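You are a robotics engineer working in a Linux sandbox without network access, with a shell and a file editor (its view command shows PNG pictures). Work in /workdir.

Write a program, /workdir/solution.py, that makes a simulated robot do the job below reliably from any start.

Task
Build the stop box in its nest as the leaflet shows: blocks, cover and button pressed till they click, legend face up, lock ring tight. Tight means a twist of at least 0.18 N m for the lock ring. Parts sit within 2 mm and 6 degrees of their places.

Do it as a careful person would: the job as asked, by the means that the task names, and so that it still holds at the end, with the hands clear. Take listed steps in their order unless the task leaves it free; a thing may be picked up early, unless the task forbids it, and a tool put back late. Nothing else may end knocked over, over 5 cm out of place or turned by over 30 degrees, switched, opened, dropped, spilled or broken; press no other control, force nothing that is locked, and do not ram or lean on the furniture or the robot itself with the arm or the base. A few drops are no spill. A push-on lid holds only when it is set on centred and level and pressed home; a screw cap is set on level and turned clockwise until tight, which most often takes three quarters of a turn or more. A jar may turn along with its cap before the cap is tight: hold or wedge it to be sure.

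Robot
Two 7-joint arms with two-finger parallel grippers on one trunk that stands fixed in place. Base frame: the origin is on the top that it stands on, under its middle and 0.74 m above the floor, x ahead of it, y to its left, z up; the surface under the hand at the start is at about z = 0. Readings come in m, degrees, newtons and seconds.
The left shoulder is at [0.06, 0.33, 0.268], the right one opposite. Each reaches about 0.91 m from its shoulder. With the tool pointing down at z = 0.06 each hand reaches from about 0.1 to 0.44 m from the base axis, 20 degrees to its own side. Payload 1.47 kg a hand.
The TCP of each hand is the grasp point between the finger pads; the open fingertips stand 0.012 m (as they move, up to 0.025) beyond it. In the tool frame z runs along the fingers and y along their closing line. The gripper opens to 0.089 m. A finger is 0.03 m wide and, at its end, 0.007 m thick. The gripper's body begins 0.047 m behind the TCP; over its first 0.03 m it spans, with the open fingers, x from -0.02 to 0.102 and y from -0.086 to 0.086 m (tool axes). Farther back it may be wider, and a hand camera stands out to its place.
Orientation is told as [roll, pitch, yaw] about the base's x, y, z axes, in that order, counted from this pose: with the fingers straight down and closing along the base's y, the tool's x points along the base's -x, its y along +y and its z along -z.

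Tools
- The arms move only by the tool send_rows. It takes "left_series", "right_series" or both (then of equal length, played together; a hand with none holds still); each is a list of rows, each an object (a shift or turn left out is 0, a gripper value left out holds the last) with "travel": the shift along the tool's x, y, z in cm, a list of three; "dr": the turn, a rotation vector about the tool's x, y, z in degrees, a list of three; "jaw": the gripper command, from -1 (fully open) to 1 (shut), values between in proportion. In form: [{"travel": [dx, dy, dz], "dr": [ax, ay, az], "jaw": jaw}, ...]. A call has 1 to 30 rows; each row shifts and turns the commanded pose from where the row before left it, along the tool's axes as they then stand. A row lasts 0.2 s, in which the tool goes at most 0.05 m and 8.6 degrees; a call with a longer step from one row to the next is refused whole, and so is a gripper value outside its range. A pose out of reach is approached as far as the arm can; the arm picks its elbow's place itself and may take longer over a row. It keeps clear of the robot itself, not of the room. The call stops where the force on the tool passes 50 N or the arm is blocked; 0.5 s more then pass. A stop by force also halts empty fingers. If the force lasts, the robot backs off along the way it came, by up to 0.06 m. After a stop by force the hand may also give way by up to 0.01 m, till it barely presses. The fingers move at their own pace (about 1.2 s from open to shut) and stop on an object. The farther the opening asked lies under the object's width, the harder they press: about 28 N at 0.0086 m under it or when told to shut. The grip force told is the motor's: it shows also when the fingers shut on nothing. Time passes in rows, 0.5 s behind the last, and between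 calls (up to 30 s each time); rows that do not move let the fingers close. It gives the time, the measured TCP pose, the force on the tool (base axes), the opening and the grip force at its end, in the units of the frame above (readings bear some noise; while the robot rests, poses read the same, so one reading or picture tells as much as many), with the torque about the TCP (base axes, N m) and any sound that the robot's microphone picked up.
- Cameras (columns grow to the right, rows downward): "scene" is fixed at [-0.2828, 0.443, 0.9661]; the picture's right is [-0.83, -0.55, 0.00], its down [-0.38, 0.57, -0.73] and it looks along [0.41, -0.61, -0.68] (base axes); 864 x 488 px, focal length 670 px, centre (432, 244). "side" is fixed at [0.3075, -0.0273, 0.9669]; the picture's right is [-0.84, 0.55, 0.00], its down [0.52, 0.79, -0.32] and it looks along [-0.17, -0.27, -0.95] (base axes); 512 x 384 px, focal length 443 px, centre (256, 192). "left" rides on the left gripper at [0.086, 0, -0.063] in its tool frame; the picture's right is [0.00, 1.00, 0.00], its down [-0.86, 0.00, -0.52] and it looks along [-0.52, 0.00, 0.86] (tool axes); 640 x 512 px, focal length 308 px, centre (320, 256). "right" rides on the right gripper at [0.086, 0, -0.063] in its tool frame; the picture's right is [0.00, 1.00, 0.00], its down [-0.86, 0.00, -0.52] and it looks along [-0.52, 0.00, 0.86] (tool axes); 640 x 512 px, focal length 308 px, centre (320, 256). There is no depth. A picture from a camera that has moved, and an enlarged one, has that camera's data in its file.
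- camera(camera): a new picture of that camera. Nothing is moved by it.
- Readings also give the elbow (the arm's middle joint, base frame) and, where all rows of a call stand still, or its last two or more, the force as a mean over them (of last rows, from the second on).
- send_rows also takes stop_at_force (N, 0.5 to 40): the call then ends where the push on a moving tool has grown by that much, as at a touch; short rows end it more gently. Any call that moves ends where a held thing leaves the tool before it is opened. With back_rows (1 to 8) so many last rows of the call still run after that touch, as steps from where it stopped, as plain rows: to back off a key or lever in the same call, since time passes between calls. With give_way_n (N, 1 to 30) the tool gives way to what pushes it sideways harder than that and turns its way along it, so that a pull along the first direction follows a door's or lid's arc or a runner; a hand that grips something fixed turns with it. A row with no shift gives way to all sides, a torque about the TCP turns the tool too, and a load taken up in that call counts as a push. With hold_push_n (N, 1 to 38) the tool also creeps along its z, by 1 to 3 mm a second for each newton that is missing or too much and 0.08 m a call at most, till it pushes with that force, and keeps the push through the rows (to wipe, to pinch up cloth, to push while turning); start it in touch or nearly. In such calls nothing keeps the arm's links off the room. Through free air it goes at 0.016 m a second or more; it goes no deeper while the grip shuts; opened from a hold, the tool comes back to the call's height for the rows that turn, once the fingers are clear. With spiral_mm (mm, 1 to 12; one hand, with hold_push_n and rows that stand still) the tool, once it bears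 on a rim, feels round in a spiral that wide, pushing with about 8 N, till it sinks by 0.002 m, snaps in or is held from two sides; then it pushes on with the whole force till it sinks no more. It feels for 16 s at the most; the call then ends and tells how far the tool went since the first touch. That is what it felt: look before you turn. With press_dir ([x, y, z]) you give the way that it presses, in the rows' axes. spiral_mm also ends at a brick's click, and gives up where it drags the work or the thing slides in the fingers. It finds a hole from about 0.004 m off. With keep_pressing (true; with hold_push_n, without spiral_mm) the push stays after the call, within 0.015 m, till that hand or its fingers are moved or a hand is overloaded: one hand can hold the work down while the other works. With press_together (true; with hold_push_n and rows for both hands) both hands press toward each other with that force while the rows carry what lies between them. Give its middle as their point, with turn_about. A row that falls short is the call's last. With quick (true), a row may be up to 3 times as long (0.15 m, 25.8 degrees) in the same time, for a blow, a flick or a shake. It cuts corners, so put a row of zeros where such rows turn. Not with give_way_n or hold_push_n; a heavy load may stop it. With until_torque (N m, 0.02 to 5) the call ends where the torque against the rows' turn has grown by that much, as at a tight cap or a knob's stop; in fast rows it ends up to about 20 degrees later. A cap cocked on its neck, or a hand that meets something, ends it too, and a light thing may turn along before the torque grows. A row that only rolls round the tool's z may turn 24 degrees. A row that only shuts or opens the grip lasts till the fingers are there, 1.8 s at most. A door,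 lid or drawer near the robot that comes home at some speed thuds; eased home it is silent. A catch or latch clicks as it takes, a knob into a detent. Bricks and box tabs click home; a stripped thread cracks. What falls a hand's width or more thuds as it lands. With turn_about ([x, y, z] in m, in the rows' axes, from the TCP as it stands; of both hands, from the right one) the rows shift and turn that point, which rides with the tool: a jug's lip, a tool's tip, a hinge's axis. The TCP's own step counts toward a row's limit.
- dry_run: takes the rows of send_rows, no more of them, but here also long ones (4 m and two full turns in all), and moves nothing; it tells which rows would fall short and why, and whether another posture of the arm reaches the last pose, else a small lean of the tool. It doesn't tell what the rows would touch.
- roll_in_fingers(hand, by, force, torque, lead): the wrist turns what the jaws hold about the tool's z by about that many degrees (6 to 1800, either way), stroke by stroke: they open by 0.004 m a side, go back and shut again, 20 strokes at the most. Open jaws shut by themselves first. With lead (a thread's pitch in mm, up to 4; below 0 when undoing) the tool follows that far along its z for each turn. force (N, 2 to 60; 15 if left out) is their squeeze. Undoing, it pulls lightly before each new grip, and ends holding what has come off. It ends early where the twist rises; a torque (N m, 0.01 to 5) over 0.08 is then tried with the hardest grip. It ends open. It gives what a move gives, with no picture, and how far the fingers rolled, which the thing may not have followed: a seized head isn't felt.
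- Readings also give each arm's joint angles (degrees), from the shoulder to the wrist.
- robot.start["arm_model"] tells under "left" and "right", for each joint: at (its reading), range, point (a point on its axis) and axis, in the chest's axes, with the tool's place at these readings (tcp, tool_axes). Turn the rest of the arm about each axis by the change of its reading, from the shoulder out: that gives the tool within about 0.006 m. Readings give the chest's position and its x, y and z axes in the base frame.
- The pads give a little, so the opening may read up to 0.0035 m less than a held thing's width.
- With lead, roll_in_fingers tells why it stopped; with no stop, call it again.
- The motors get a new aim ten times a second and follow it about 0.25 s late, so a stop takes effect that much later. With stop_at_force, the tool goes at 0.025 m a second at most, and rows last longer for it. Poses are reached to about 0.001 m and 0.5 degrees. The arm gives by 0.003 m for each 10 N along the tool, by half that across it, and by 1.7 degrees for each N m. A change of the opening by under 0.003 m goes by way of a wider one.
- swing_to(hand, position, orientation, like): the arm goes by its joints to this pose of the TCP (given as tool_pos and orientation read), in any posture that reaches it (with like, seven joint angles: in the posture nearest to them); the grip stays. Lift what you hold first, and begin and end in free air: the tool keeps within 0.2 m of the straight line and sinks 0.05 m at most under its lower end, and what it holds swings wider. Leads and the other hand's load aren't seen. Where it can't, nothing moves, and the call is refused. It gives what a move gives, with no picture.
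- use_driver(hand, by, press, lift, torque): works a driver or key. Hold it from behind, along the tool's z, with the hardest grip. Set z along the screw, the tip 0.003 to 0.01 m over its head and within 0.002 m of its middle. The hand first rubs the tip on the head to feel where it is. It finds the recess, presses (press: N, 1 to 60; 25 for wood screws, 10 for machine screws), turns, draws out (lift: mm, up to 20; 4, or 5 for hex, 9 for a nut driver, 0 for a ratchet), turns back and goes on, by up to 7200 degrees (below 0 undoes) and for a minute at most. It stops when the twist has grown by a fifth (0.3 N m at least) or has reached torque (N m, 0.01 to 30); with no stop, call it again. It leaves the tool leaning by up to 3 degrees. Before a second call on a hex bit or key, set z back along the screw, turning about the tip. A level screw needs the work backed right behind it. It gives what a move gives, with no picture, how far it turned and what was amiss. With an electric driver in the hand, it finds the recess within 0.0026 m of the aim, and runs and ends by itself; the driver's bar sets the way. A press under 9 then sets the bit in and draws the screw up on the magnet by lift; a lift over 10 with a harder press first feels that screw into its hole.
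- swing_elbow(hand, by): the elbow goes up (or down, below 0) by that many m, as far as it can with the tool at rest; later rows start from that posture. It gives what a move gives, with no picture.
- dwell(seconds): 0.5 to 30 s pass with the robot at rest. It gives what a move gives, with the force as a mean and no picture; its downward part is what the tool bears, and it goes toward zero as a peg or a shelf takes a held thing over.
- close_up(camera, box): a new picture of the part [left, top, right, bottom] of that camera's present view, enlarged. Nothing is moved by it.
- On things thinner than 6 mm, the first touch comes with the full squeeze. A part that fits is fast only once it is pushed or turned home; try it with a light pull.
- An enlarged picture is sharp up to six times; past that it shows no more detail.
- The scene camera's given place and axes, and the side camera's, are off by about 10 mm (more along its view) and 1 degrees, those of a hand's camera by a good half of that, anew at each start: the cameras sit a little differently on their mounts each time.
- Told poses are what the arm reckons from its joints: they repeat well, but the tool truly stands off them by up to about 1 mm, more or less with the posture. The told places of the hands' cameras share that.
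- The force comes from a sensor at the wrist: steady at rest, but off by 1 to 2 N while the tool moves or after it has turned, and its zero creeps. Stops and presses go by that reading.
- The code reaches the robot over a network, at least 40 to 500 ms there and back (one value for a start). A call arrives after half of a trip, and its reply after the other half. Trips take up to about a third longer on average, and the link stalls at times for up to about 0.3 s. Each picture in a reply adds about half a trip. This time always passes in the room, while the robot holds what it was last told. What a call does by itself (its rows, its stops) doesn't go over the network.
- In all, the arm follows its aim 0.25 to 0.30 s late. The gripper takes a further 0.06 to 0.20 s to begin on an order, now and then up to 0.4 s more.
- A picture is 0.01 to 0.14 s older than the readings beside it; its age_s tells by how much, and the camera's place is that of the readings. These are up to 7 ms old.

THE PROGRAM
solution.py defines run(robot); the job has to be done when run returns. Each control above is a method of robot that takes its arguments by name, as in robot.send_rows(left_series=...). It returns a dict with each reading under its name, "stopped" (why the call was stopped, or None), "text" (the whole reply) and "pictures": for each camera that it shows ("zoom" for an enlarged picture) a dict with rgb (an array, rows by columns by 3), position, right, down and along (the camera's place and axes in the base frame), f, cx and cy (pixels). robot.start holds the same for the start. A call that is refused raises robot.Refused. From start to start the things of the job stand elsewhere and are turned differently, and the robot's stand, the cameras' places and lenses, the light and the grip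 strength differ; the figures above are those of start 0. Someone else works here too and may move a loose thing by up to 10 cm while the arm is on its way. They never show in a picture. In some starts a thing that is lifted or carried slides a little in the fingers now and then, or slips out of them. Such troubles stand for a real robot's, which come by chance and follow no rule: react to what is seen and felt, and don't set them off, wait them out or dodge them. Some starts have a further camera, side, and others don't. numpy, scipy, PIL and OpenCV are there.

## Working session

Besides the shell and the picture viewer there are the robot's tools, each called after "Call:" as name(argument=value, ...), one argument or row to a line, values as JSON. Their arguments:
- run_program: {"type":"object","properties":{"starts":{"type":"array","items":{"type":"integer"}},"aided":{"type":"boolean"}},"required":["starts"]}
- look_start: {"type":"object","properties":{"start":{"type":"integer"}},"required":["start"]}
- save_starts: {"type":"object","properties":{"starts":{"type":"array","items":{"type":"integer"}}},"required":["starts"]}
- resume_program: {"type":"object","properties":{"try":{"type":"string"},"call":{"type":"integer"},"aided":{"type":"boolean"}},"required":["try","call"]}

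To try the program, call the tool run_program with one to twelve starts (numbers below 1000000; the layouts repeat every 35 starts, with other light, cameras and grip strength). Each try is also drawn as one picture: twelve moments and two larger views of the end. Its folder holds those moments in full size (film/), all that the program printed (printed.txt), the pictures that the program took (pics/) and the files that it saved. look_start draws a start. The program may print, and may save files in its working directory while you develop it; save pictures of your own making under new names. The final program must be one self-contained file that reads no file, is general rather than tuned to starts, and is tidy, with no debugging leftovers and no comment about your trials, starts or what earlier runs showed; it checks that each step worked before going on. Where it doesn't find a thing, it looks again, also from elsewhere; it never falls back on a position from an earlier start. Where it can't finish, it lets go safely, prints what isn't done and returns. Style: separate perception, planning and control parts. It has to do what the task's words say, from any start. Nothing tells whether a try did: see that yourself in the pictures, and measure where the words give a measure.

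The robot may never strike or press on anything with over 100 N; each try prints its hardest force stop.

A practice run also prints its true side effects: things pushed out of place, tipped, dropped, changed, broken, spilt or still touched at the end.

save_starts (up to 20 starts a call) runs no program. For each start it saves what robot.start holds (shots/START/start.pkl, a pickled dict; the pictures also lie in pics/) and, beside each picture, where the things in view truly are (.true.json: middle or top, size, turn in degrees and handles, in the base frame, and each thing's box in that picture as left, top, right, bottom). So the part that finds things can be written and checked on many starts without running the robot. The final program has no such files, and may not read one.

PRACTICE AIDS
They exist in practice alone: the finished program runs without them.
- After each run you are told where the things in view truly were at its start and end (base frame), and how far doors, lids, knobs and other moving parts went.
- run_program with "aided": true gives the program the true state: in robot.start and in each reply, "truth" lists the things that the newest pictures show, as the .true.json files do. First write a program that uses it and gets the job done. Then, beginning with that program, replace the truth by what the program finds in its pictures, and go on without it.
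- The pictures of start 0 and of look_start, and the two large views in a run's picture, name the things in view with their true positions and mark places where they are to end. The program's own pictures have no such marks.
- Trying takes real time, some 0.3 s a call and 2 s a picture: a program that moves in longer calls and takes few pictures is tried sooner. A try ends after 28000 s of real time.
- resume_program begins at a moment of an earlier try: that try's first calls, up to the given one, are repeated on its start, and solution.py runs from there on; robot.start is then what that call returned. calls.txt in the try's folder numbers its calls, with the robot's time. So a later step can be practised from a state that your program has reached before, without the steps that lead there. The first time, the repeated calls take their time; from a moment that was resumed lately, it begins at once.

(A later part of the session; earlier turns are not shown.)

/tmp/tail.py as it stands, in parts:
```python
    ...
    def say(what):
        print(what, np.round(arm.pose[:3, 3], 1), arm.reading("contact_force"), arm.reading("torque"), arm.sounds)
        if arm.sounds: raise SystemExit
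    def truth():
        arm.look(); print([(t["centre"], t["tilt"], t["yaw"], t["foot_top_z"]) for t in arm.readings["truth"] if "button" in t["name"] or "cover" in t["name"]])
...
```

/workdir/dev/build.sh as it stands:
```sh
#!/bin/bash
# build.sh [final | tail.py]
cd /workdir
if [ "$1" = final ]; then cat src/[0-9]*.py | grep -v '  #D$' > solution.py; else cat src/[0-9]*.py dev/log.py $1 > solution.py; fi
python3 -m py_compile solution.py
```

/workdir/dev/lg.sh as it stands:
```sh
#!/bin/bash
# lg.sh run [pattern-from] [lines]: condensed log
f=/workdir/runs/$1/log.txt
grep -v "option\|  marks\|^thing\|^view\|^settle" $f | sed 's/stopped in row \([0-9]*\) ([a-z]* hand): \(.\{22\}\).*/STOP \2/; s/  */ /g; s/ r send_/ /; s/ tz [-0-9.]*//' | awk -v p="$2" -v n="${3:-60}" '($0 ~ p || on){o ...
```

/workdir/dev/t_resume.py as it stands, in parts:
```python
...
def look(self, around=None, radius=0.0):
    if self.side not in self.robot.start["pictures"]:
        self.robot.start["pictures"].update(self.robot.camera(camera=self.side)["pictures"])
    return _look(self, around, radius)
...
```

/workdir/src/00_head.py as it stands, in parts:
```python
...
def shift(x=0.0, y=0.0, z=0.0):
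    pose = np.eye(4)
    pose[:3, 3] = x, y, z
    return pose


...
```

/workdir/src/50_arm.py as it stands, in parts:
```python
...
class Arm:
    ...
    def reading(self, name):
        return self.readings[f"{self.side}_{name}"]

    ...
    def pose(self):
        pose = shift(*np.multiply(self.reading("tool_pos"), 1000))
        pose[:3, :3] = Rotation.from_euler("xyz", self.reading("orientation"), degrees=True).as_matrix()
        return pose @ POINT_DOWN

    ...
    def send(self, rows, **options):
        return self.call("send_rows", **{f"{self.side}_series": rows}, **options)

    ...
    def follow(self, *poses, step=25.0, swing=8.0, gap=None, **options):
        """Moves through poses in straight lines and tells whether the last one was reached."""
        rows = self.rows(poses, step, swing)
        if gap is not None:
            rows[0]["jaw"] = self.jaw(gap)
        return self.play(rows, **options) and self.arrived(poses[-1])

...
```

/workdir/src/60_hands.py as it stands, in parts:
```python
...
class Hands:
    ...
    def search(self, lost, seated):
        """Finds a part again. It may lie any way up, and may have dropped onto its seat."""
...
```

```bash
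cd /workdir; dev/lg.sh 061_start225 "^STEP button" 70; ls runs | tail -20; tail -30 solution.py
```

```text
STEP button
GRASP button right [222.9 35.59 0. 0. ] lean 0 tool [222.9 35.59 32.87 60. ] tilt 0 39.6 54.6 True cost -16
 543.1  1 [ 282.9 -114.6 150.1 31.5] F [ 0.1 -0.1 0.1] gap 43.9 0.0 J [-26 4 155 10]
 544.5  1 [ 282.6 -114.9 150. 31.5] F [0.2 0. 0.3] gap 55.2 0.0 J [-26 4 155 10]
 546.1 r swing 0 [222.9 35.9 150.1 60. ] F [0.2 0. 0.1] gap 55.2 0.1 J [ -7 0 138 6]
 547.7  3 [222.8 35. 87.5 60. ] F [0.1 0.1 0.1] gap 55.2 0.1 J [ 0 1 142 6]
fit button [-0.31 0.36 -0. 0. -0. -0. ] 0.99
truth button err [-0.41 -0.05 -0. ] yaw 46.0 tilt 0 lean 0.0 [0.0, 0.028]
 550.8 r dwell 0 [222.9 35.1 88. 59.9] F [-0.3 0. 0. ] gap 55.2 0.0 J [ 0 1 142 6]
 551.8  1 [225. 32.9 87.9 59.9] F [-0.1 -0.1 -0.1] gap 55.2 0.0 J [ 0 1 143 6]
 555.1  13 [224.8 32.9 33.1 59.9] F [0. 0. 0.1] gap 55.2 0.1 J [ 9 1 144 6]
 556.7  1 [224.7 32.8 33. 59.9] F [-0.1 -0.2 0.3] gap 39.6 22.5 J [ 9 1 144 6]
 558.0  3 [224.7 32.6 37.7 59.9] F [ 0.1 -0.1 -0.3] gap 39.6 22.9 J [ 8 1 144 6]
 559.6  4 [224.6 32.8 87.4 59.9] F [ 0.2 -0.1 -0.2] gap 39.6 23.0 J [ 0 2 143 6]
 561.3  3 [224.8 32.8 150. 59.9] F [ 0. 0.1 -0.2] gap 39.6 22.6 J [ -8 2 139 5]
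 563.5 r swing 0 [ 282.9 -114.3 151.8 44.9] F [ 0.4 0.1 -0.3] gap 39.6 23.1 J [-26 1 155 -1]
 564.9  3 [ 283.2 -113.8 137. 44.9] F [-0.1 -0.1 0. ] gap 39.6 22.7 J [-24 1 156 -1]
fit button [-0.17 0.13 -1.12 -0.01 0.26 -0. ] 0.96
ASKEW button 0.3 [-0.17 0.13 15.74]
box [-0.37 0.23 0. ] yaw -0.5 [0.97]
truth button err [-0.79 -0.02 0.12] yaw 46.1 tilt 1 lean 0.1 [0.104, 0.133]
AIMERR button part [-0.58 -0.55 -0.12] box [ 0.02 -0.38] rel [0.6 0.16]
 567.4 r dwell 0 [ 283.3 -113.8 137.3 44.9] F [-0.2 0. 0. ] gap 39.6 22.8 J [-24 1 156 -1]
 568.5  1 [ 282.6 -114.6 137.4 44.4] F [-0.1 -0.1 -0.1] gap 39.6 22.6 J [-24 1 156 -1]
 571.7  12 [ 282.6 -114.3 114.6 44.4] F [-0.1 -0.2 -0.2] gap 39.6 22.3 J [-21 1 158 -1]
insert [0 0] short by 3.7
 573.1  1 [ 282.6 -114.4 114.6 44.4] F [-0.1 -0.2 -0.2] gap 52.0 0.1 J [-21 1 158 -1]
 574.6  3 [ 282.2 -114.7 149.4 44.4] F [ 0. -0.1 -0.3] gap 52.0 0.0 J [-26 1 155 -1]
truth button err [-0.19 0.62 0. ] yaw -30.9 tilt 0 lean 0.0 [0.079, 0.107]
fit button [-0.5 -0.52 0.71 0. -0. 0. ] 0.99
 577.0  1 [ 282.2 -114.7 149.1 44.4] F [-0.1 0. -0.2] gap 0.0 20.1 J [-26 1 155 -1]
 579.2  3 [ 283.1 -113.7 137.4 43.9] F [-0.4 -0.3 -0.1] gap 0.0 20.0 J [-24 2 156 0]
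 581.6  18 [ 282.8 -114.3 131.7 43.9] F [0.4 0.2 0.6] gap 0.0 20.1 J [-23 2 157 0] STOP the force on the tool 
press 2 at 0.5
 582.8  13 [ 282.9 -114.2 131.7 43.9] F [-0.3 -0.2 0.5] gap 0.0 20.8 J [-23 2 157 0] STOP the force on the tool 
press 3 at 0.5
 584.3  13 [ 283.2 -113.9 131.6 43.9] F [0.1 0.1 0.7] gap 0.0 21.7 J [-23 2 156 0] STOP the force on the tool 
press 3 at 0.4
 585.8  13 [ 283. -114.1 131.6 43.9] F [-0.3 -0.1 1.3] gap 0.0 21.9 J [-23 2 157 0] STOP the force on the tool 
press 4 at 0.4
 587.2  13 [ 283.6 -113.7 131.8 43.9] F [-0.2 0. 0.9] gap 0.0 21.9 J [-23 2 156 0] STOP the force on the tool 
press 4 at 0.6
 588.9  13 [ 283.5 -113.8 131.8 43.9] F [-0.2 0.2 1.1] gap 0.0 21.8 J [-23 2 156 0] STOP the force on the tool 
press 6 at 0.6
 590.8  13 [ 283.7 -113.7 131.8 44. ] F [-0.8 -0.9 1.4] gap 0.0 21.9 J [-23 2 157 0] STOP the force on the tool 
press 8 at 0.6
 591.9  2 [ 283. -114.3 161.4 44. ] F [ 0.3 -0.3 0. ] gap 0.0 20.5 J [-27 2 154 -1]
 594.0  1 [ 283.1 -114.2 161.2 44. ] F [ 0.1 -0.2 -0.1] gap 61.6 0.0 J [-27 2 154 -1]
 595.0 r swing 0 [ 282.8 -114.4 150.3 45. ] F [-0.1 -0.2 0.1] gap 61.6 0.0 J [-26 2 155 -2]
 596.4  2 [ 283. -114.2 108.6 44.9] F [ 0. -0.1 0.6] gap 61.6 0.1 J [-20 2 158 -2]
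 597.4  1 [ 282.7 -114.5 108.4 45. ] F [ 0.1 -0.2 -0.1] gap 61.6 0.0 J [-20 2 159 -2]
 598.8  3 [ 282.7 -114.6 88.4 45. ] F [-0.1 0. 0.2] gap 61.6 0.0 J [-16 2 160 -2]
 601.0  18 [ 283. -114.1 82.7 44.9] F [0.1 0.1 0.7] gap 61.6 0.3 J [-15 2 160 -2] STOP the force on the tool 
press 2 at 0.4
 602.2  13 [ 282.9 -114.1 82.7 44.9] F [ 0. -0.2 0.5] gap 61.6 0.0 J [-15 2 160 -2] STOP the force on the tool 
press 3 at 0.4
 603.5  13 [ 283. -114. 82.7 45. ] F [-0.2 -0.2 0.4] gap 61.6 0.2 J [-15 2 160 -2] STOP the force on the tool 
press 3 at 0.4
 604.9  13 [ 283.1 -113.9 82.7 45. ] F [ 0.2 -0.2 0.8] gap 61.6 0.0 J [-15 2 160 -2] STOP the force on the tool 
press 4 at 0.4
 606.5  13 [ 283.1 -114. 82.7 45. ] F [-0.2 -0.4 0.8] gap 61.6 0.3 J [-15 2 160 -2] STOP the force on the tool 
press 4 at 0.4
 608.1  13 [ 283. -114. 82.8 45. ] F [ 0. -0.1 0.3] gap 61.6 0.6 J [-15 2 160 -2] STOP the force on the tool 
press 6 at 0.5
 610.0  13 [ 282.9 -114. 82.7 45. ] F [-0.3 -0.5 1.4] gap 61.6 0.4 J [-15 2 160 -2] STOP the force on the tool 
press 8 at 0.4
 611.1  2 [ 282.3 -114.7 112.6 45. ] F [ 0. -0.1 -0.1] gap 61.6 0.1 J [-21 2 158 -2]
 613.3  1 [ 282.6 -114.6 112.6 44.9] F [ 0.2 -0.1 0.5] gap 39.1 27.3 J [-21 2 158 -2]
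 614.8  4 [ 282.1 -115.1 137.4 44.1] F [ 0. 0.2 -0.2] gap 39.1 27.0 J [-24 2 156 -1]
 619.2  18 [ 282.2 -114.8 118.6 44.1] F [ 0.3 -0.3 -0.3] gap 39.1 26.7 J [-22 3 158 -1]
057_start219
057_start220
057_start221
057_start222
058_start216
059_start213
060_start216
061_start223
061_start224
061_start225
061_start226
061_start227
061_start228
061_start229
061_start230
061_start231
061_start232
061_start233
061_start234
062_start225
    except Exception: note(traceback.format_exc()); raise
    finally: note("real time %.0f" % (time.time() - T0))
def log_aim(hands, view, held, box):
    kind = hands.load.kind; log_truth(hands, kind, view.tool @ held)
    truth = hands.arm.readings.get("truth") or []
    key = {"red block": "red contact", "green block": "green contact", "cover": "box cover", "ring": "lock ring"}.get(kind.name, kind.name)
    c = moved(view.tool @ held, kind.solid.middle); R = view.tool[:3, :3].T
    ts = [np.multiply(t["centre"], 1000) for t in truth if key in t["name"]]
    bs = [np.multiply(t["centre"], 1000) for t in truth if "box base" in t["name"]]
    if ts and bs:
        e = c - min(ts, key=lambda t: np.linalg.norm(t - c)); b = box[:3, 3] - bs[0]
        note("AIMERR", kind.name, "part", R @ e, "box", (R @ b)[:2], "rel", (R @ (b - e))[:2])


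def run(robot):
    hands = Hands(robot); arm = hands.arm; top = arm.aim
    def say(what):
        print(what, np.round(arm.pose[:3, 3], 1), arm.reading("contact_force"), arm.reading("torque"), arm.sounds)
        if arm.sounds: raise SystemExit
    def truth():
        arm.look(); print([(t["centre"], t["tilt"], t["yaw"], t["foot_top_z"]) for t in arm.readings["truth"] if "button" in t["name"] or "cover" in t["name"]])
    truth()
    try: trial(arm, top, say, truth)
    except SystemExit: pass
    arm.follow(shift(z=20) @ top); truth()
def trial(arm, top, say, truth):
    arm.follow(shift(z=-4.5) @ top, step=1); say("near")
    for force in (1, 2, 3, 5, 8, 12, 20):
        arm.send([{}] * 10, hold_push_n=force); say("hold %d" % force); truth()
        arm.aim = arm.pose; arm.follow(shift(z=-3) @ top); say("up")
```

```bash
cd /workdir; cat runs/062_start225/printed.txt; cat runs/062_start225/log.txt | head -30; dev/lg.sh 061_start225 "^STEP button" 170 | tail -100
```

```text
[([0.283, -0.115, 0.06], 0, -1.0, [0.029, 0.09]), ([0.283, -0.115, 0.093], 0, -59.0, [0.079, 0.107]), ([0.273, 0.475, 0.083], 0, -90.0, [0.044, 0.122])]
near [ 283.1 -113.8  132.7] [0.1, -0.2, 0.0] [0.03, 0.02, 0.0] []
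hold 1 [ 282.5 -114.3  131.5] [-0.2, -0.4, 0.5] [0.04, -0.01, 0.0] []
[([0.283, -0.115, 0.06], 0, -1.0, [0.029, 0.09]), ([0.283, -0.115, 0.093], 0, -59.0, [0.079, 0.107]), ([0.273, 0.475, 0.083], 0, -90.0, [0.044, 0.122])]
up [ 283.3 -113.5  134.4] [-0.1, -0.3, -0.1] [0.05, -0.01, 0.0] ['snap']
[([0.283, -0.115, 0.06], 0, -1.0, [0.029, 0.09]), ([0.283, -0.115, 0.093], 0, -59.0, [0.079, 0.107]), ([0.273, 0.475, 0.083], 0, -90.0, [0.044, 0.122])]
view 0
    581.3 r send_ 5 [ 283.1 -113.8  132.7   43.9] F [ 0.1 -0.2  0. ] tz 0.0 gap 0.0 20.7 J [-23   2 156   0]
    584.1 r send_ 10 [ 282.5 -114.3  131.5   43.9] F [-0.2 -0.4  0.5] tz 0.0 gap 0.0 20.6 J [-23   2 157   0]
view 1
    585.5 r send_ 1 [ 283.3 -113.5  134.4   43.9] F [-0.1 -0.3 -0.1] tz 0.0 gap 0.0 21.5 J [-23   2 156   0] heard: snap
    586.4 r send_ 1 [ 283.7 -114.4  157.5   43.9] F [-0.3  0.1 -0.1] tz 0.0 gap 0.0 20.3 J [-26   2 154   0]
view 2
STEP button
GRASP button right [222.9 35.59 0. 0. ] lean 0 tool [222.9 35.59 32.87 60. ] tilt 0 39.6 54.6 True cost -16
 543.1  1 [ 282.9 -114.6 150.1 31.5] F [ 0.1 -0.1 0.1] gap 43.9 0.0 J [-26 4 155 10]
 544.5  1 [ 282.6 -114.9 150. 31.5] F [0.2 0. 0.3] gap 55.2 0.0 J [-26 4 155 10]
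 546.1 r swing 0 [222.9 35.9 150.1 60. ] F [0.2 0. 0.1] gap 55.2 0.1 J [ -7 0 138 6]
 547.7  3 [222.8 35. 87.5 60. ] F [0.1 0.1 0.1] gap 55.2 0.1 J [ 0 1 142 6]
fit button [-0.31 0.36 -0. 0. -0. -0. ] 0.99
truth button err [-0.41 -0.05 -0. ] yaw 46.0 tilt 0 lean 0.0 [0.0, 0.028]
 550.8 r dwell 0 [222.9 35.1 88. 59.9] F [-0.3 0. 0. ] gap 55.2 0.0 J [ 0 1 142 6]
 551.8  1 [225. 32.9 87.9 59.9] F [-0.1 -0.1 -0.1] gap 55.2 0.0 J [ 0 1 143 6]
 555.1  13 [224.8 32.9 33.1 59.9] F [0. 0. 0.1] gap 55.2 0.1 J [ 9 1 144 6]
 556.7  1 [224.7 32.8 33. 59.9] F [-0.1 -0.2 0.3] gap 39.6 22.5 J [ 9 1 144 6]
 558.0  3 [224.7 32.6 37.7 59.9] F [ 0.1 -0.1 -0.3] gap 39.6 22.9 J [ 8 1 144 6]
 559.6  4 [224.6 32.8 87.4 59.9] F [ 0.2 -0.1 -0.2] gap 39.6 23.0 J [ 0 2 143 6]
 561.3  3 [224.8 32.8 150. 59.9] F [ 0. 0.1 -0.2] gap 39.6 22.6 J [ -8 2 139 5]
 563.5 r swing 0 [ 282.9 -114.3 151.8 44.9] F [ 0.4 0.1 -0.3] gap 39.6 23.1 J [-26 1 155 -1]
 564.9  3 [ 283.2 -113.8 137. 44.9] F [-0.1 -0.1 0. ] gap 39.6 22.7 J [-24 1 156 -1]
fit button [-0.17 0.13 -1.12 -0.01 0.26 -0. ] 0.96
ASKEW button 0.3 [-0.17 0.13 15.74]
box [-0.37 0.23 0. ] yaw -0.5 [0.97]
truth button err [-0.79 -0.02 0.12] yaw 46.1 tilt 1 lean 0.1 [0.104, 0.133]
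AIMERR button part [-0.58 -0.55 -0.12] box [ 0.02 -0.38] rel [0.6 0.16]
 567.4 r dwell 0 [ 283.3 -113.8 137.3 44.9] F [-0.2 0. 0. ] gap 39.6 22.8 J [-24 1 156 -1]
 568.5  1 [ 282.6 -114.6 137.4 44.4] F [-0.1 -0.1 -0.1] gap 39.6 22.6 J [-24 1 156 -1]
 571.7  12 [ 282.6 -114.3 114.6 44.4] F [-0.1 -0.2 -0.2] gap 39.6 22.3 J [-21 1 158 -1]
insert [0 0] short by 3.7
 573.1  1 [ 282.6 -114.4 114.6 44.4] F [-0.1 -0.2 -0.2] gap 52.0 0.1 J [-21 1 158 -1]
 574.6  3 [ 282.2 -114.7 149.4 44.4] F [ 0. -0.1 -0.3] gap 52.0 0.0 J [-26 1 155 -1]
truth button err [-0.19 0.62 0. ] yaw -30.9 tilt 0 lean 0.0 [0.079, 0.107]
fit button [-0.5 -0.52 0.71 0. -0. 0. ] 0.99
 577.0  1 [ 282.2 -114.7 149.1 44.4] F [-0.1 0. -0.2] gap 0.0 20.1 J [-26 1 155 -1]
 579.2  3 [ 283.1 -113.7 137.4 43.9] F [-0.4 -0.3 -0.1] gap 0.0 20.0 J [-24 2 156 0]
 581.6  18 [ 282.8 -114.3 131.7 43.9] F [0.4 0.2 0.6] gap 0.0 20.1 J [-23 2 157 0] STOP the force on the tool 
press 2 at 0.5
 582.8  13 [ 282.9 -114.2 131.7 43.9] F [-0.3 -0.2 0.5] gap 0.0 20.8 J [-23 2 157 0] STOP the force on the tool 
press 3 at 0.5
 584.3  13 [ 283.2 -113.9 131.6 43.9] F [0.1 0.1 0.7] gap 0.0 21.7 J [-23 2 156 0] STOP the force on the tool 
press 3 at 0.4
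 585.8  13 [ 283. -114.1 131.6 43.9] F [-0.3 -0.1 1.3] gap 0.0 21.9 J [-23 2 157 0] STOP the force on the tool 
press 4 at 0.4
 587.2  13 [ 283.6 -113.7 131.8 43.9] F [-0.2 0. 0.9] gap 0.0 21.9 J [-23 2 156 0] STOP the force on the tool 
press 4 at 0.6
 588.9  13 [ 283.5 -113.8 131.8 43.9] F [-0.2 0.2 1.1] gap 0.0 21.8 J [-23 2 156 0] STOP the force on the tool 
press 6 at 0.6
 590.8  13 [ 283.7 -113.7 131.8 44. ] F [-0.8 -0.9 1.4] gap 0.0 21.9 J [-23 2 157 0] STOP the force on the tool 
press 8 at 0.6
 591.9  2 [ 283. -114.3 161.4 44. ] F [ 0.3 -0.3 0. ] gap 0.0 20.5 J [-27 2 154 -1]
 594.0  1 [ 283.1 -114.2 161.2 44. ] F [ 0.1 -0.2 -0.1] gap 61.6 0.0 J [-27 2 154 -1]
 595.0 r swing 0 [ 282.8 -114.4 150.3 45. ] F [-0.1 -0.2 0.1] gap 61.6 0.0 J [-26 2 155 -2]
 596.4  2 [ 283. -114.2 108.6 44.9] F [ 0. -0.1 0.6] gap 61.6 0.1 J [-20 2 158 -2]
 597.4  1 [ 282.7 -114.5 108.4 45. ] F [ 0.1 -0.2 -0.1] gap 61.6 0.0 J [-20 2 159 -2]
 598.8  3 [ 282.7 -114.6 88.4 45. ] F [-0.1 0. 0.2] gap 61.6 0.0 J [-16 2 160 -2]
 601.0  18 [ 283. -114.1 82.7 44.9] F [0.1 0.1 0.7] gap 61.6 0.3 J [-15 2 160 -2] STOP the force on the tool 
press 2 at 0.4
 602.2  13 [ 282.9 -114.1 82.7 44.9] F [ 0. -0.2 0.5] gap 61.6 0.0 J [-15 2 160 -2] STOP the force on the tool 
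press 3 at 0.4
 603.5  13 [ 283. -114. 82.7 45. ] F [-0.2 -0.2 0.4] gap 61.6 0.2 J [-15 2 160 -2] STOP the force on the tool 
press 3 at 0.4
 604.9  13 [ 283.1 -113.9 82.7 45. ] F [ 0.2 -0.2 0.8] gap 61.6 0.0 J [-15 2 160 -2] STOP the force on the tool 
press 4 at 0.4
 606.5  13 [ 283.1 -114. 82.7 45. ] F [-0.2 -0.4 0.8] gap 61.6 0.3 J [-15 2 160 -2] STOP the force on the tool 
press 4 at 0.4
 608.1  13 [ 283. -114. 82.8 45. ] F [ 0. -0.1 0.3] gap 61.6 0.6 J [-15 2 160 -2] STOP the force on the tool 
press 6 at 0.5
 610.0  13 [ 282.9 -114. 82.7 45. ] F [-0.3 -0.5 1.4] gap 61.6 0.4 J [-15 2 160 -2] STOP the force on the tool 
press 8 at 0.4
 611.1  2 [ 282.3 -114.7 112.6 45. ] F [ 0. -0.1 -0.1] gap 61.6 0.1 J [-21 2 158 -2]
 613.3  1 [ 282.6 -114.6 112.6 44.9] F [ 0.2 -0.1 0.5] gap 39.1 27.3 J [-21 2 158 -2]
 614.8  4 [ 282.1 -115.1 137.4 44.1] F [ 0. 0.2 -0.2] gap 39.1 27.0 J [-24 2 156 -1]
 619.2  18 [ 282.2 -114.8 118.6 44.1] F [ 0.3 -0.3 -0.3] gap 39.1 26.7 J [-22 3 158 -1]
press 4 at -12.6
 620.2  1 [ 282.2 -114.8 118.8 44.1] F [-0.1 0. -0.2] gap 39.1 26.8 J [-22 3 158 -1]
press 8 at -12.4
 621.3  1 [ 282.2 -114.8 118.8 44.1] F [ 0. 0.1 -0.2] gap 39.1 27.7 J [-22 3 158 -1]
press 12 at -12.4
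 622.3  1 [ 282.2 -114.8 118.8 44.1] F [ 0. -0.1 -0.2] gap 39.1 26.8 J [-22 3 158 -1]
press 16 at -12.4
 623.2  1 [ 282.3 -114.8 118.8 44.1] F [ 0. -0.1 -0.2] gap 39.1 26.9 J [-22 3 158 -1]
press 22 at -12.4
 624.5  2 [ 283. -115.5 149.5 44.1] F [0.1 0. 0.1] gap 39.1 26.8 J [-26 3 155 -1]
 626.1  1 [ 282.7 -115.2 149.1 44.1] F [0.1 0. 0.1] gap 62.1 0.0 J [-26 3 155 -1]
 628.4  8 [ 282.5 -115.2 87.7 45.1] F [0.1 0.1 0.6] gap 62.1 0.1 J [-16 3 160 -2]
 630.9  18 [ 283.1 -114.9 83. 45.1] F [-0.2 -0.5 0.7] gap 62.1 0.4 J [-15 3 160 -2] STOP the force on the tool 
press 4 at 0.7
 632.8  13 [ 283.2 -114.7 82.9 45.1] F [-0.4 -0.3 1.7] gap 62.1 0.5 J [-15 3 160 -2] STOP the force on the tool 
press 8 at 0.6
 635.0  13 [ 283.1 -114.7 82.9 45.2] F [-0.7 -1.2 2.4] gap 62.1 0.2 J [-15 3 160 -2] STOP the force on the tool 
press 12 at 0.6
 637.6  13 [ 282.8 -114.4 82.7 45.2] F [-0.9 -1.3 4. ] gap 61.2 0.6 J [-15 3 160 -2] STOP the force on the tool 
press 16 at 0.4
 640.8  13 [ 282.8 -114.2 81.7 45.4] F [ 0. 0.4 -0.2] gap 67.6 0.1 J [-15 3 160 -2] STOP the force on the tool 
press 22 at -0.6
 641.9  2 [ 282.1 -114.6 111.2 44.9] F [ 0. 0.2 -0.1] gap 62.1 0.2 J [-20 4 158 -2]
 643.9  6 [ 282.3 -115. 259.7 44.9] F [ 0. 0.3 -0.1] gap 62.1 0.1 J [-33 3 142 -2]
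real time 771
```

```bash
cd /workdir; cat dev/lg.sh; for d in runs/061_start22[34678]; do echo == $d; grep -A75 "^STEP button" $d/log.txt | grep -A22 "^insert" | cut -c1-200 | grep -v "^view\|^fit\|^truth"; done
```

```text
#!/bin/bash
# lg.sh run [pattern-from] [lines]: condensed log
f=/workdir/runs/$1/log.txt
grep -v "option\|  marks\|^thing\|^view\|^settle" $f | sed 's/stopped in row \([0-9]*\) ([a-z]* hand): \(.\{22\}\).*/STOP \2/; s/  */ /g; s/ r send_/ /; s/ tz [-0-9.]*//' | awk -v p="$2" -v n="${3:-60}" '($0 ~ p || on){on=1; if(c++<n) print}' | cut -c1-170
== runs/061_start223
insert [0 0] short by 3.4
    993.8 r send_ 1 [ 333.2 -364.7  114.8   -0.4] F [-0.1  0.   0. ] tz 0.01 gap 52.4 0.0 J [-29   0 164  -7]
    995.5 r send_ 3 [ 332.6 -364.5  149.9   -0.4] F [ 0.3 -0.2  0. ] tz -0.01 gap 52.4 0.1 J [-34   0 161  -7]
    998.2 r send_ 1 [ 332.4 -364.5  149.4   -0.4] F [-0.1  0.  -0.2] tz -0.01 gap 0.0 21.5 J [-34   0 161  -7]
    999.8 r send_ 3 [ 333.2 -364.7  137.3   -6.9] F [-0.1  0.1 -0.2] tz 0.0 gap 0.0 21.6 J [-32   1 162  -1]
    1002.5 r send_ 18 [ 333.8 -364.7  131.7   -6.9] F [0.  0.1 0.4] tz 0.0 gap 0.0 21.7 J [-32   1 163  -1] stopped in row 9 (right hand): the force on the tool changed by as much as was asked; the co
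press 2 at 0.5
    1004.3 r send_ 13 [ 333.4 -364.7  131.7   -6.9] F [-0.3  0.   0.9] tz 0.0 gap 0.0 20.5 J [-32   1 163  -1] stopped in row 3 (right hand): the force on the tool changed by as much as was asked; the
press 3 at 0.5
    1006.1 r send_ 13 [ 333.4 -364.5  131.7   -7.1] F [0.4 0.2 0.7] tz -0.01 gap 0.0 22.0 J [-32   1 163  -1] heard: snap stopped in row 4 (right hand): the force on the tool changed by as much as was
press 3 at 0.5
    1007.5 r send_ 2 [ 333.5 -364.5  161.8   -7.1] F [ 0.1 -0.1 -0.1] tz -0.01 gap 0.0 21.8 J [-36   1 160  -1]
    1010.0 r send_ 1 [ 333.7 -364.5  161.6   -7.1] F [0.1 0.  0. ] tz 0.0 gap 88.8 0.0 J [-35   1 160  -1]
    1012.8 r send_ 4 [ 332.8 -364.3  260.1   -7.1] F [ 0.1 -0.1 -0.1] tz -0.01 gap 88.8 0.0 J [-41   1 146  -1]
real time 1089
== runs/061_start224
insert [0 0] short by 9.5
    733.3 r dwell 0 [ 232.6 -165.2  121.7   44.6] F [-0.5 -0.2  0.4] tz 0.0 gap 40.0 18.2 J [-41  -1 170  -1]
    734.3 r send_ 1 [ 232.5 -165.2  125.    44.6] F [ 0.   0.3 -0.2] tz 0.0 gap 40.0 17.4 J [-41  -1 170  -1]
    735.9 r dwell 0 [ 232.4 -165.3  124.8   44.6] F [-0.1  0.2  0.1] tz 0.0 gap 40.0 18.0 J [-41  -1 170  -1]
    737.0 r send_ 1 [ 231.7 -166.1  124.6   44.6] F [-0.1  0.3 -0.1] tz -0.01 gap 40.0 17.7 J [-41   0 170   0]
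    738.7 r send_ 5 [ 231.9 -165.8  114.9   44.6] F [ 0.2  0.  -0.2] tz 0.01 gap 40.0 17.7 J [-40   0 170   0]
insert [-0.75 -0.  ] short by 2.8
    740.0 r send_ 1 [ 231.8 -165.8  114.8   44.6] F [0. 0. 0.] tz 0.01 gap 52.6 0.0 J [-40   0 170   0]
    741.4 r send_ 3 [ 231.7 -166.1  150.4   44.6] F [-0.1 -0.1  0. ] tz 0.0 gap 52.6 0.0 J [-45   0 167  -1]
    743.4 r send_ 1 [ 231.7 -166.   150.3   44.6] F [-0.1  0.2 -0.1] tz 0.0 gap 0.0 17.0 J [-45   0 167   0]
    744.7 r send_ 3 [ 232.9 -164.   137.6   43.9] F [ 0.  -0.1  0.1] tz 0.0 gap 0.0 16.8 J [-42   0 168   0]
    747.0 r send_ 18 [ 233.  -164.   131.7   43.9] F [-0.1  0.1  0.7] tz 0.0 gap 0.0 17.4 J [-42   0 168   0] stopped in row 8 (right hand): the force on the tool changed by as much as was asked; the 
press 2 at 0.5
    748.4 r send_ 13 [ 233.  -164.5  131.8   43.9] F [-0.2 -0.1  0.2] tz 0.0 gap 0.0 17.3 J [-42   0 169   0] heard: snap stopped in row 4 (right hand): the force on the tool changed by as much as was
press 3 at 0.6
    749.5 r send_ 2 [ 232.8 -164.8  161.3   43.9] F [ 0.3  0.1 -0.4] tz 0.0 gap 0.0 16.6 J [-46   1 165   0]
    751.6 r send_ 1 [ 232.9 -164.7  161.2   43.9] F [ 0.1 -0.1 -0.4] tz 0.0 gap 88.6 0.1 J [-45   1 165   0]
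    753.5 r send_ 4 [ 232.6 -165.2  259.9   43.9] F [-0.3 -0.3  0.1] tz -0.01 gap 88.6 0.0 J [-49   1 151  -1]
real time 973
== runs/061_start226
== runs/061_start227
insert [0 0] short by 3.0
    1829.2 r send_ 1 [ 331.6 -364.7  113.8   -0.4] F [-0.4 -0.2 -0.1] tz 0.01 gap 52.5 0.1 J [-29   0 165  -7]
    1830.9 r send_ 3 [ 330.8 -364.6  148.7   -0.4] F [-0.4  0.  -0.2] tz 0.0 gap 52.5 0.0 J [-35   0 161  -7]
    1833.5 r send_ 1 [ 330.9 -364.6  148.7   -0.4] F [-0.1  0.   0. ] tz 0.0 gap 0.0 22.4 J [-34   0 161  -7]
    1835.2 r send_ 3 [ 333.2 -364.9  137.6   -6.9] F [-0.3  0.1  0.1] tz 0.01 gap 0.0 22.7 J [-32   1 162  -1]
    1837.6 r send_ 18 [ 333.4 -364.6  131.8   -6.9] F [0.2 0.2 0.4] tz 0.0 gap 0.0 22.7 J [-32   1 163  -1] stopped in row 8 (right hand): the force on the tool changed by as much as was asked; the co
press 2 at 0.6
    1839.3 r send_ 13 [ 333.9 -364.6  131.8   -7.4] F [-0.2 -0.3  0.8] tz 0.0 gap 0.0 22.5 J [-32   1 163  -1] stopped in row 3 (right hand): the force on the tool changed by as much as was asked; the
press 3 at 0.6
    1841.0 r send_ 13 [ 333.8 -364.6  131.7   -7.4] F [-0.2 -0.2  0.9] tz 0.0 gap 0.0 21.8 J [-32   1 163  -1] stopped in row 4 (right hand): the force on the tool changed by as much as was asked; the
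press 3 at 0.5
    1842.7 r send_ 13 [ 333.8 -364.2  131.7   -7.4] F [-0.1 -0.4  1.1] tz 0.0 gap 0.0 22.2 J [-32   1 163   0] stopped in row 4 (right hand): the force on the tool changed by as much as was asked; the
press 4 at 0.5
    1844.4 r send_ 13 [ 334.2 -364.3  131.7   -7.4] F [-0.2 -0.2  0.6] tz -0.01 gap 0.0 23.0 J [-32   1 162  -1] stopped in row 3 (right hand): the force on the tool changed by as much as was asked; t
press 4 at 0.5
    1846.3 r send_ 13 [ 333.9 -364.2  131.7   -7.4] F [-0.4  0.   0.9] tz 0.0 gap 0.0 22.0 J [-32   1 163  -1] stopped in row 5 (right hand): the force on the tool changed by as much as was asked; the
press 6 at 0.5
    1848.4 r send_ 13 [ 333.8 -364.6  131.7   -7.4] F [-0.5  0.4  1.2] tz 0.0 gap 0.0 22.5 J [-32   1 163  -1] stopped in row 6 (right hand): the force on the tool changed by as much as was asked; the
press 8 at 0.5
    1849.8 r send_ 2 [ 333.5 -364.2  161.2   -7.4] F [ 0.4  0.1 -0.3] tz -0.01 gap 0.0 22.1 J [-36   1 160  -1] heard: snap
== runs/061_start228
```

```bash
cd /workdir/dev; cat > /tmp/trial.py <<'EOF'
def trial(arm, top, say, truth):
    arm.follow(shift(z=-4.5) @ top, step=1); say("near")
    for force in (1, 1, 2, 3, 5, 8, 12, 20):
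        arm.send([{}] * 10, hold_push_n=force); say("hold %d" % force)
    arm.aim = arm.pose; arm.follow(shift(z=3) @ arm.aim); say("up")
EOF
cat t_button.py /tmp/trial.py > /tmp/tail.py; ./build.sh /tmp/tail.py
```

```text
(no output)
```

Call:
resume_program(
  try="061_start225",
  call=435,
  aided=true,
)

```text
start 225: the program ran to its end; ended at 602 s after 11 calls; force stops 0; side effects: none; picture: runs/063_start225/film.png
truly, at the start (base frame, m): cable gland middle [0.309, -0.196, 0.01], turned 89.0 degrees; legend plate middle [0.308, 0.19, 0.018], turned -90.0 degrees; stop box cover middle [0.291, -0.301, 0.031], turned 26.0 degrees; lock ring middle [0.393, -0.151, 0.005], turned -153.0 degrees; mushroom button middle [0.225, 0.033, 0.014], turned -46.0 degrees; red contact block middle [0.204, 0.138, 0.022], turned 72.0 degrees; green contact block middle [0.373, -0.057, 0.022], turned -167.0 degrees; red contact block middle [0.277, 0.271, 0.022], turned -37.0 degrees; leaflet middle [0.567, -0.142, 0.133], turned -92.0 degrees; safety goggles middle [0.468, -0.63, 0.257], turned -80.0 degrees; stop box base middle [0.283, -0.115, 0.021], turned -90.0 degrees
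truly, at the end (base frame, m): cable gland middle [0.283, -0.159, 0.025], turned -90.0 degrees; legend plate middle [0.283, -0.114, 0.064], turned -90.0 degrees; stop box cover middle [0.283, -0.115, 0.06], turned 0.0 degrees; lock ring middle [0.283, -0.115, 0.07], turned 149.0 degrees; mushroom button middle [0.283, -0.115, 0.092], turned -59.0 degrees; stop box base middle [0.283, -0.115, 0.021], turned -90.0 degrees; leaflet middle [0.567, -0.142, 0.133], turned -92.0 degrees; joint cover middle [0.273, 0.475, 0.083], turned -90.0 degrees; leaflet middle [0.572, 0.545, 0.133], turned -90.0 degrees; worn brake disc middle [0.233, 0.34, 0.008], turned -80.0 degrees
[([0.283, -0.115, 0.06], 0, -1.0, [0.029, 0.09]), ([0.283, -0.115, 0.093], 0, -59.0, [0.079, 0.107]), ([0.273, 0.475, 0.083], 0, -90.0, [0.044, 0.122])]
near [ 283.  -114.   132.4] [0.0, -0.1, 0.0] [0.02, 0.0, 0.0] []
hold 1 [ 282.3 -114.5  131.6] [-0.2, -0.3, 0.2] [0.04, -0.01, 0.01] []
hold 1 [ 282.6 -114.2  131.6] [-0.3, -0.3, 0.4] [0.02, -0.02, 0.0] []
hold 2 [ 282.8 -114.   131.5] [-0.3, -0.4, 2.6] [0.02, -0.02, 0.0] []
hold 3 [ 282.6 -114.3  131.5] [0.1, 0.1, 2.7] [0.02, -0.02, 0.0] []
hold 5 [ 283.2 -113.8  131.5] [-0.5, -0.1, 4.6] [0.01, -0.06, 0.0] []
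hold 8 [ 283.4 -113.6  131.3] [-1.6, -1.2, 8.5] [-0.03, 0.03, 0.0] []
hold 12 [ 283.4 -113.8  130.2] [-2.8, -2.5, 11.7] [-0.06, 0.06, 0.04] ['snap']
[([0.283, -0.115, 0.06], 0, 0.0, [0.029, 0.09]), ([0.283, -0.115, 0.092], 0, -59.0, [0.078, 0.106]), ([0.273, 0.475, 0.083], 0, -90.0, [0.044, 0.122])]
```

```bash
cd /workdir/dev; cat > /tmp/trial.py <<'EOF'
def trial(arm, top, say, truth):
    arm.follow(shift(z=-4.5) @ top, step=1); say("near")
    arm.send([{}] * 5, hold_push_n=2); say("hold")
    for dx, dy in ((.5, 0), (0, .5), (-1, 0), (0, -1), (1, 0), (0, 1), (-.5, -.5), (1, 0), (0, 1), (-2, 0), (0, -2), (2, 0), (0, 2)):
        arm.send([{"travel": [dx / 30, dy / 30, 0]}] * 3, hold_push_n=2); say("rub %s %s" % (dx, dy))
    arm.aim = arm.pose; arm.follow(shift(z=3) @ arm.aim); say("up")
EOF
cat t_button.py /tmp/trial.py > /tmp/tail.py; ./build.sh /tmp/tail.py
```

```text
(no output)
```

Call:
resume_program(
  try="061_start225",
  call=435,
  aided=true,
)

```text
start 225: the program ran to its end; ended at 602 s after 18 calls; force stops 0; side effects: none; picture: runs/064_start225/film.png
truly, at the start (base frame, m): cable gland middle [0.309, -0.196, 0.01], turned 89.0 degrees; legend plate middle [0.308, 0.19, 0.018], turned -90.0 degrees; stop box cover middle [0.291, -0.301, 0.031], turned 26.0 degrees; lock ring middle [0.393, -0.151, 0.005], turned -153.0 degrees; mushroom button middle [0.225, 0.033, 0.014], turned -46.0 degrees; red contact block middle [0.204, 0.138, 0.022], turned 72.0 degrees; green contact block middle [0.373, -0.057, 0.022], turned -167.0 degrees; red contact block middle [0.277, 0.271, 0.022], turned -37.0 degrees; leaflet middle [0.567, -0.142, 0.133], turned -92.0 degrees; safety goggles middle [0.468, -0.63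, 0.257], turned -80.0 degrees; stop box base middle [0.283, -0.115, 0.021], turned -90.0 degrees
truly, at the end (base frame, m): cable gland middle [0.284, -0.159, 0.025], turned -90.0 degrees; legend plate middle [0.283, -0.114, 0.064], turned -90.0 degrees; stop box cover middle [0.283, -0.115, 0.06], turned 0.0 degrees; lock ring middle [0.283, -0.115, 0.07], turned 149.0 degrees; mushroom button middle [0.284, -0.115, 0.093], turned -58.0 degrees; stop box base middle [0.283, -0.115, 0.021], turned -90.0 degrees; leaflet middle [0.567, -0.142, 0.133], turned -92.0 degrees; joint cover middle [0.273, 0.475, 0.083], turned -90.0 degrees; leaflet middle [0.572, 0.545, 0.133], turned -90.0 degrees; worn brake disc middle [0.233, 0.34, 0.008], turned -80.0 degrees
[([0.283, -0.115, 0.06], 0, -1.0, [0.029, 0.09]), ([0.283, -0.115, 0.093], 0, -59.0, [0.079, 0.107]), ([0.273, 0.475, 0.083], 0, -90.0, [0.044, 0.122])]
near [ 283.  -114.   132.4] [0.0, -0.1, 0.0] [0.02, 0.0, 0.0] []
hold [ 282.6 -114.2  131.5] [0.2, 0.2, 2.5] [0.07, -0.05, 0.0] []
rub 0.5 0 [ 282.5 -114.3  131.5] [-0.2, -0.2, 0.9] [0.03, -0.02, 0.01] []
rub 0 0.5 [ 283.6 -114.3  131.6] [-1.3, 0.1, 2.7] [0.05, 0.02, 0.01] []
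rub -1 0 [ 283.3 -114.7  131.6] [0.1, 0.3, 2.6] [0.07, -0.03, 0.01] []
rub 0 -1 [ 282.8 -113.9  131.8] [0.5, -0.3, 2.4] [0.0, -0.04, 0.01] []
rub 1 0 [ 282.7 -113.9  131.8] [-0.5, -0.6, 2.6] [0.04, -0.03, 0.01] []
rub 0 1 [ 283.3 -114.6  131.6] [-0.1, 0.1, 0.1] [0.0, -0.03, 0.01] []
rub -0.5 -0.5 [ 283.6 -114.4  131.5] [-0.2, -0.1, 2.3] [0.04, -0.02, 0.0] []
rub 1 0 [ 283.3 -113.9  131.6] [-0.5, -0.4, 2.6] [0.01, -0.03, 0.01] []
rub 0 1 [ 283.7 -114.5  131.5] [-1.4, 0.2, 2.6] [0.06, -0.02, 0.0] []
rub -2 0 [ 283.  -115.2  131.6] [0.4, 0.7, 2.3] [0.03, -0.04, 0.01] []
rub 0 -2 [ 281.  -114.8  131.6] [-0.1, -0.2, 1.0] [-0.02, -0.06, -0.01] []
rub 2 0 [ 282.5 -113.3  131.5] [-1.4, -1.7, 3.2] [-0.02, 0.0, 0.0] []
rub 0 2 [ 284.  -114.2  131.8] [-1.8, 0.6, 2.5] [0.02, -0.03, 0.01] ['snap']
[([0.283, -0.115, 0.06], 0, 0.0, [0.029, 0.09]), ([0.284, -0.115, 0.093], 0, -58.0, [0.079, 0.107]), ([0.273, 0.475, 0.083], 0, -90.0, [0.044, 0.122])]
```

```bash
cd /workdir; cat > /tmp/cs.py <<'EOF'
import glob,re,collections
st=collections.defaultdict(collections.Counter)
for f in sorted(glob.glob('runs/0[45][0-9]_*/log.txt')+glob.glob('runs/061*/log.txt')):
    step=None;n=0
    for l in open(f):
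        if l.startswith('STEP'): step=l[5:].strip(); n=0
        elif l.startswith('press'): n+=1
        elif 'heard' in l:
            h=re.search(r'heard: ([a-z, ]*?)( stopped|$)',l.strip())
            for s in (h.group(1).split(', ') if h else []):
                if s in('snap','pop'):
                    st[step,s][n+(1 if re.search(r'send_ 1[38] ',l) else 0)]+=1
for k,v in st.items(): print(k,sorted(v.items()))
EOF
python3 /tmp/cs.py; cd dev; cat > /tmp/trial.py <<'EOF'
def trial(arm, top, say, truth):
    arm.follow(shift(z=-18) @ top, step=1, stop_at_force=2); say("touch")
    for force in (10, 12, 14, 16, 20):
        arm.send([{}] * 8, hold_push_n=force); say("hold %d" % force)
    arm.aim = arm.pose; arm.follow(shift(z=3) @ arm.aim); say("up")
EOF
cat t_button.py /tmp/trial.py > /tmp/tail.py; ./build.sh /tmp/tail.py
```

```text
('red block', 'snap') [(0, 130), (1, 11), (2, 3)]
('green block', 'snap') [(0, 63), (1, 5), (2, 3)]
('cover', 'snap') [(0, 48), (1, 13), (2, 4), (3, 1)]
('button', 'snap') [(1, 17), (2, 14), (3, 14), (4, 6), (5, 2), (6, 2), (7, 8), (17, 1)]
('ring', 'pop') [(1, 1)]
('ring', 'snap') [(1, 1)]
(None, 'snap') [(0, 1)]
('red block', 'pop') [(0, 5)]
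('green block', 'pop') [(0, 1)]
```

Call:
resume_program(
  try="061_start225",
  call=435,
  aided=true,
)

```text
start 225: the program ran to its end; ended at 586 s after 5 calls; force stops 0; side effects: none; picture: runs/065_start225/film.png
truly, at the start (base frame, m): cable gland middle [0.309, -0.196, 0.01], turned 89.0 degrees; legend plate middle [0.308, 0.19, 0.018], turned -90.0 degrees; stop box cover middle [0.291, -0.301, 0.031], turned 26.0 degrees; lock ring middle [0.393, -0.151, 0.005], turned -153.0 degrees; mushroom button middle [0.225, 0.033, 0.014], turned -46.0 degrees; red contact block middle [0.204, 0.138, 0.022], turned 72.0 degrees; green contact block middle [0.373, -0.057, 0.022], turned -167.0 degrees; red contact block middle [0.277, 0.271, 0.022], turned -37.0 degrees; leaflet middle [0.567, -0.142, 0.133], turned -92.0 degrees; safety goggles middle [0.468, -0.63, 0.257], turned -80.0 degrees; stop box base middle [0.283, -0.115, 0.021], turned -90.0 degrees
truly, at the end (base frame, m): cable gland middle [0.283, -0.16, 0.025], turned -90.0 degrees; legend plate middle [0.283, -0.114, 0.064], turned -90.0 degrees; stop box cover middle [0.283, -0.115, 0.06], turned 0.0 degrees; lock ring middle [0.283, -0.115, 0.07], turned 149.0 degrees; mushroom button middle [0.283, -0.115, 0.092], turned -59.0 degrees; stop box base middle [0.283, -0.115, 0.021], turned -90.0 degrees; leaflet middle [0.567, -0.142, 0.133], turned -92.0 degrees; joint cover middle [0.273, 0.475, 0.083], turned -90.0 degrees; leaflet middle [0.572, 0.545, 0.133], turned -90.0 degrees; worn brake disc middle [0.233, 0.34, 0.008], turned -80.0 degrees
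[([0.283, -0.115, 0.06], 0, -1.0, [0.029, 0.09]), ([0.283, -0.115, 0.093], 0, -59.0, [0.079, 0.107]), ([0.273, 0.475, 0.083], 0, -90.0, [0.044, 0.122])]
touch [ 283.1 -113.9  131.6] [0.2, 0.0, 0.4] [0.02, 0.02, 0.0] []
hold 10 [ 283.3 -113.7  130.3] [-1.8, -1.7, 8.6] [-0.07, 0.11, 0.04] ['snap']
[([0.283, -0.115, 0.06], 0, 0.0, [0.029, 0.09]), ([0.283, -0.115, 0.092], 0, -59.0, [0.078, 0.106]), ([0.273, 0.475, 0.083], 0, -90.0, [0.044, 0.122])]
```

```bash
cd /workdir/dev; cat > /tmp/trial.py <<'EOF'
def trial(arm, top, say, truth):
    def tell(w): print(w, np.round(arm.pose[:3, 3], 1), arm.reading("contact_force"), arm.sounds)
    for i in range(10):
        arm.follow(shift(z=-4.5) @ top, step=1)
        arm.send([{}] * 10, hold_push_n=1); tell("hold 1"); arm.look()
        arm.aim = arm.pose; arm.follow(shift(z=-3) @ top); tell("up")
        if arm.sounds: break
    truth()
    arm.follow(shift(z=-18) @ top, step=1, stop_at_force=2); tell("touch")
    for force in (12, 16, 22):
        arm.send([{}] * 8, hold_push_n=force); tell("hold %d" % force)
    arm.aim = arm.pose; arm.follow(shift(z=3) @ arm.aim); tell("up")
    arm.follow(shift(z=-18) @ top, step=1, stop_at_force=2); tell("touch")
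EOF
cat t_button.py /tmp/trial.py > /tmp/tail.py; ./build.sh /tmp/tail.py
```

```text
(no output)
```

Call:
resume_program(
  try="061_start225",
  call=435,
  aided=true,
)

```text
start 225: the program ran to its end; ended at 599 s after 14 calls; force stops 0; side effects: none; picture: runs/066_start225/film.png
truly, at the start (base frame, m): cable gland middle [0.309, -0.196, 0.01], turned 89.0 degrees; legend plate middle [0.308, 0.19, 0.018], turned -90.0 degrees; stop box cover middle [0.291, -0.301, 0.031], turned 26.0 degrees; lock ring middle [0.393, -0.151, 0.005], turned -153.0 degrees; mushroom button middle [0.225, 0.033, 0.014], turned -46.0 degrees; red contact block middle [0.204, 0.138, 0.022], turned 72.0 degrees; green contact block middle [0.373, -0.057, 0.022], turned -167.0 degrees; red contact block middle [0.277, 0.271, 0.022], turned -37.0 degrees; leaflet middle [0.567, -0.142, 0.133], turned -92.0 degrees; safety goggles middle [0.468, -0.63, 0.257], turned -80.0 degrees; stop box base middle [0.283, -0.115, 0.021], turned -90.0 degrees
truly, at the end (base frame, m): cable gland middle [0.284, -0.159, 0.025], turned -90.0 degrees; legend plate middle [0.284, -0.114, 0.063], turned -90.0 degrees; stop box cover middle [0.284, -0.114, 0.06], turned 0.0 degrees; lock ring middle [0.284, -0.114, 0.07], turned 149.0 degrees; mushroom button middle [0.283, -0.114, 0.093], turned -59.0 degrees; stop box base middle [0.283, -0.115, 0.021], turned -90.0 degrees; leaflet middle [0.567, -0.142, 0.133], turned -92.0 degrees; joint cover middle [0.273, 0.475, 0.083], turned -90.0 degrees; leaflet middle [0.572, 0.545, 0.133], turned -90.0 degrees; worn brake disc middle [0.233, 0.34, 0.008], turned -80.0 degrees
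[([0.283, -0.115, 0.06], 0, -1.0, [0.029, 0.09]), ([0.283, -0.115, 0.093], 0, -59.0, [0.079, 0.107]), ([0.273, 0.475, 0.083], 0, -90.0, [0.044, 0.122])]
hold 1 [ 282.3 -114.5  131.6] [-0.2, -0.3, 0.2] []
up [ 284.1 -114.1  133.8] [0.0, -0.2, 0.0] ['snap']
[([0.283, -0.115, 0.06], 0, -1.0, [0.029, 0.09]), ([0.283, -0.115, 0.093], 0, -59.0, [0.079, 0.107]), ([0.273, 0.475, 0.083], 0, -90.0, [0.044, 0.122])]
touch [ 284.2 -114.2  131.7] [-0.1, -0.1, 0.4] ['snap']
hold 12 [ 285.  -113.   131.4] [-2.9, -2.5, 11.1] ['snap', 'pop']
hold 16 [ 285.1 -112.9  131.4] [-4.2, -3.8, 17.2] ['snap', 'pop']
hold 22 [ 285.2 -112.8  131.4] [-5.8, -5.0, 22.0] ['snap', 'pop']
up [ 285.2 -112.8  131.4] [-3.0, -2.5, 15.0] ['snap', 'pop']
touch [ 285.1 -112.8  131.6] [-0.5, -0.1, 0.8] ['snap', 'pop']
[([0.284, -0.114, 0.06], 0, 0.0, [0.029, 0.09]), ([0.283, -0.114, 0.093], 0, -59.0, [0.079, 0.107]), ([0.273, 0.475, 0.083], 0, -90.0, [0.044, 0.122])]
```

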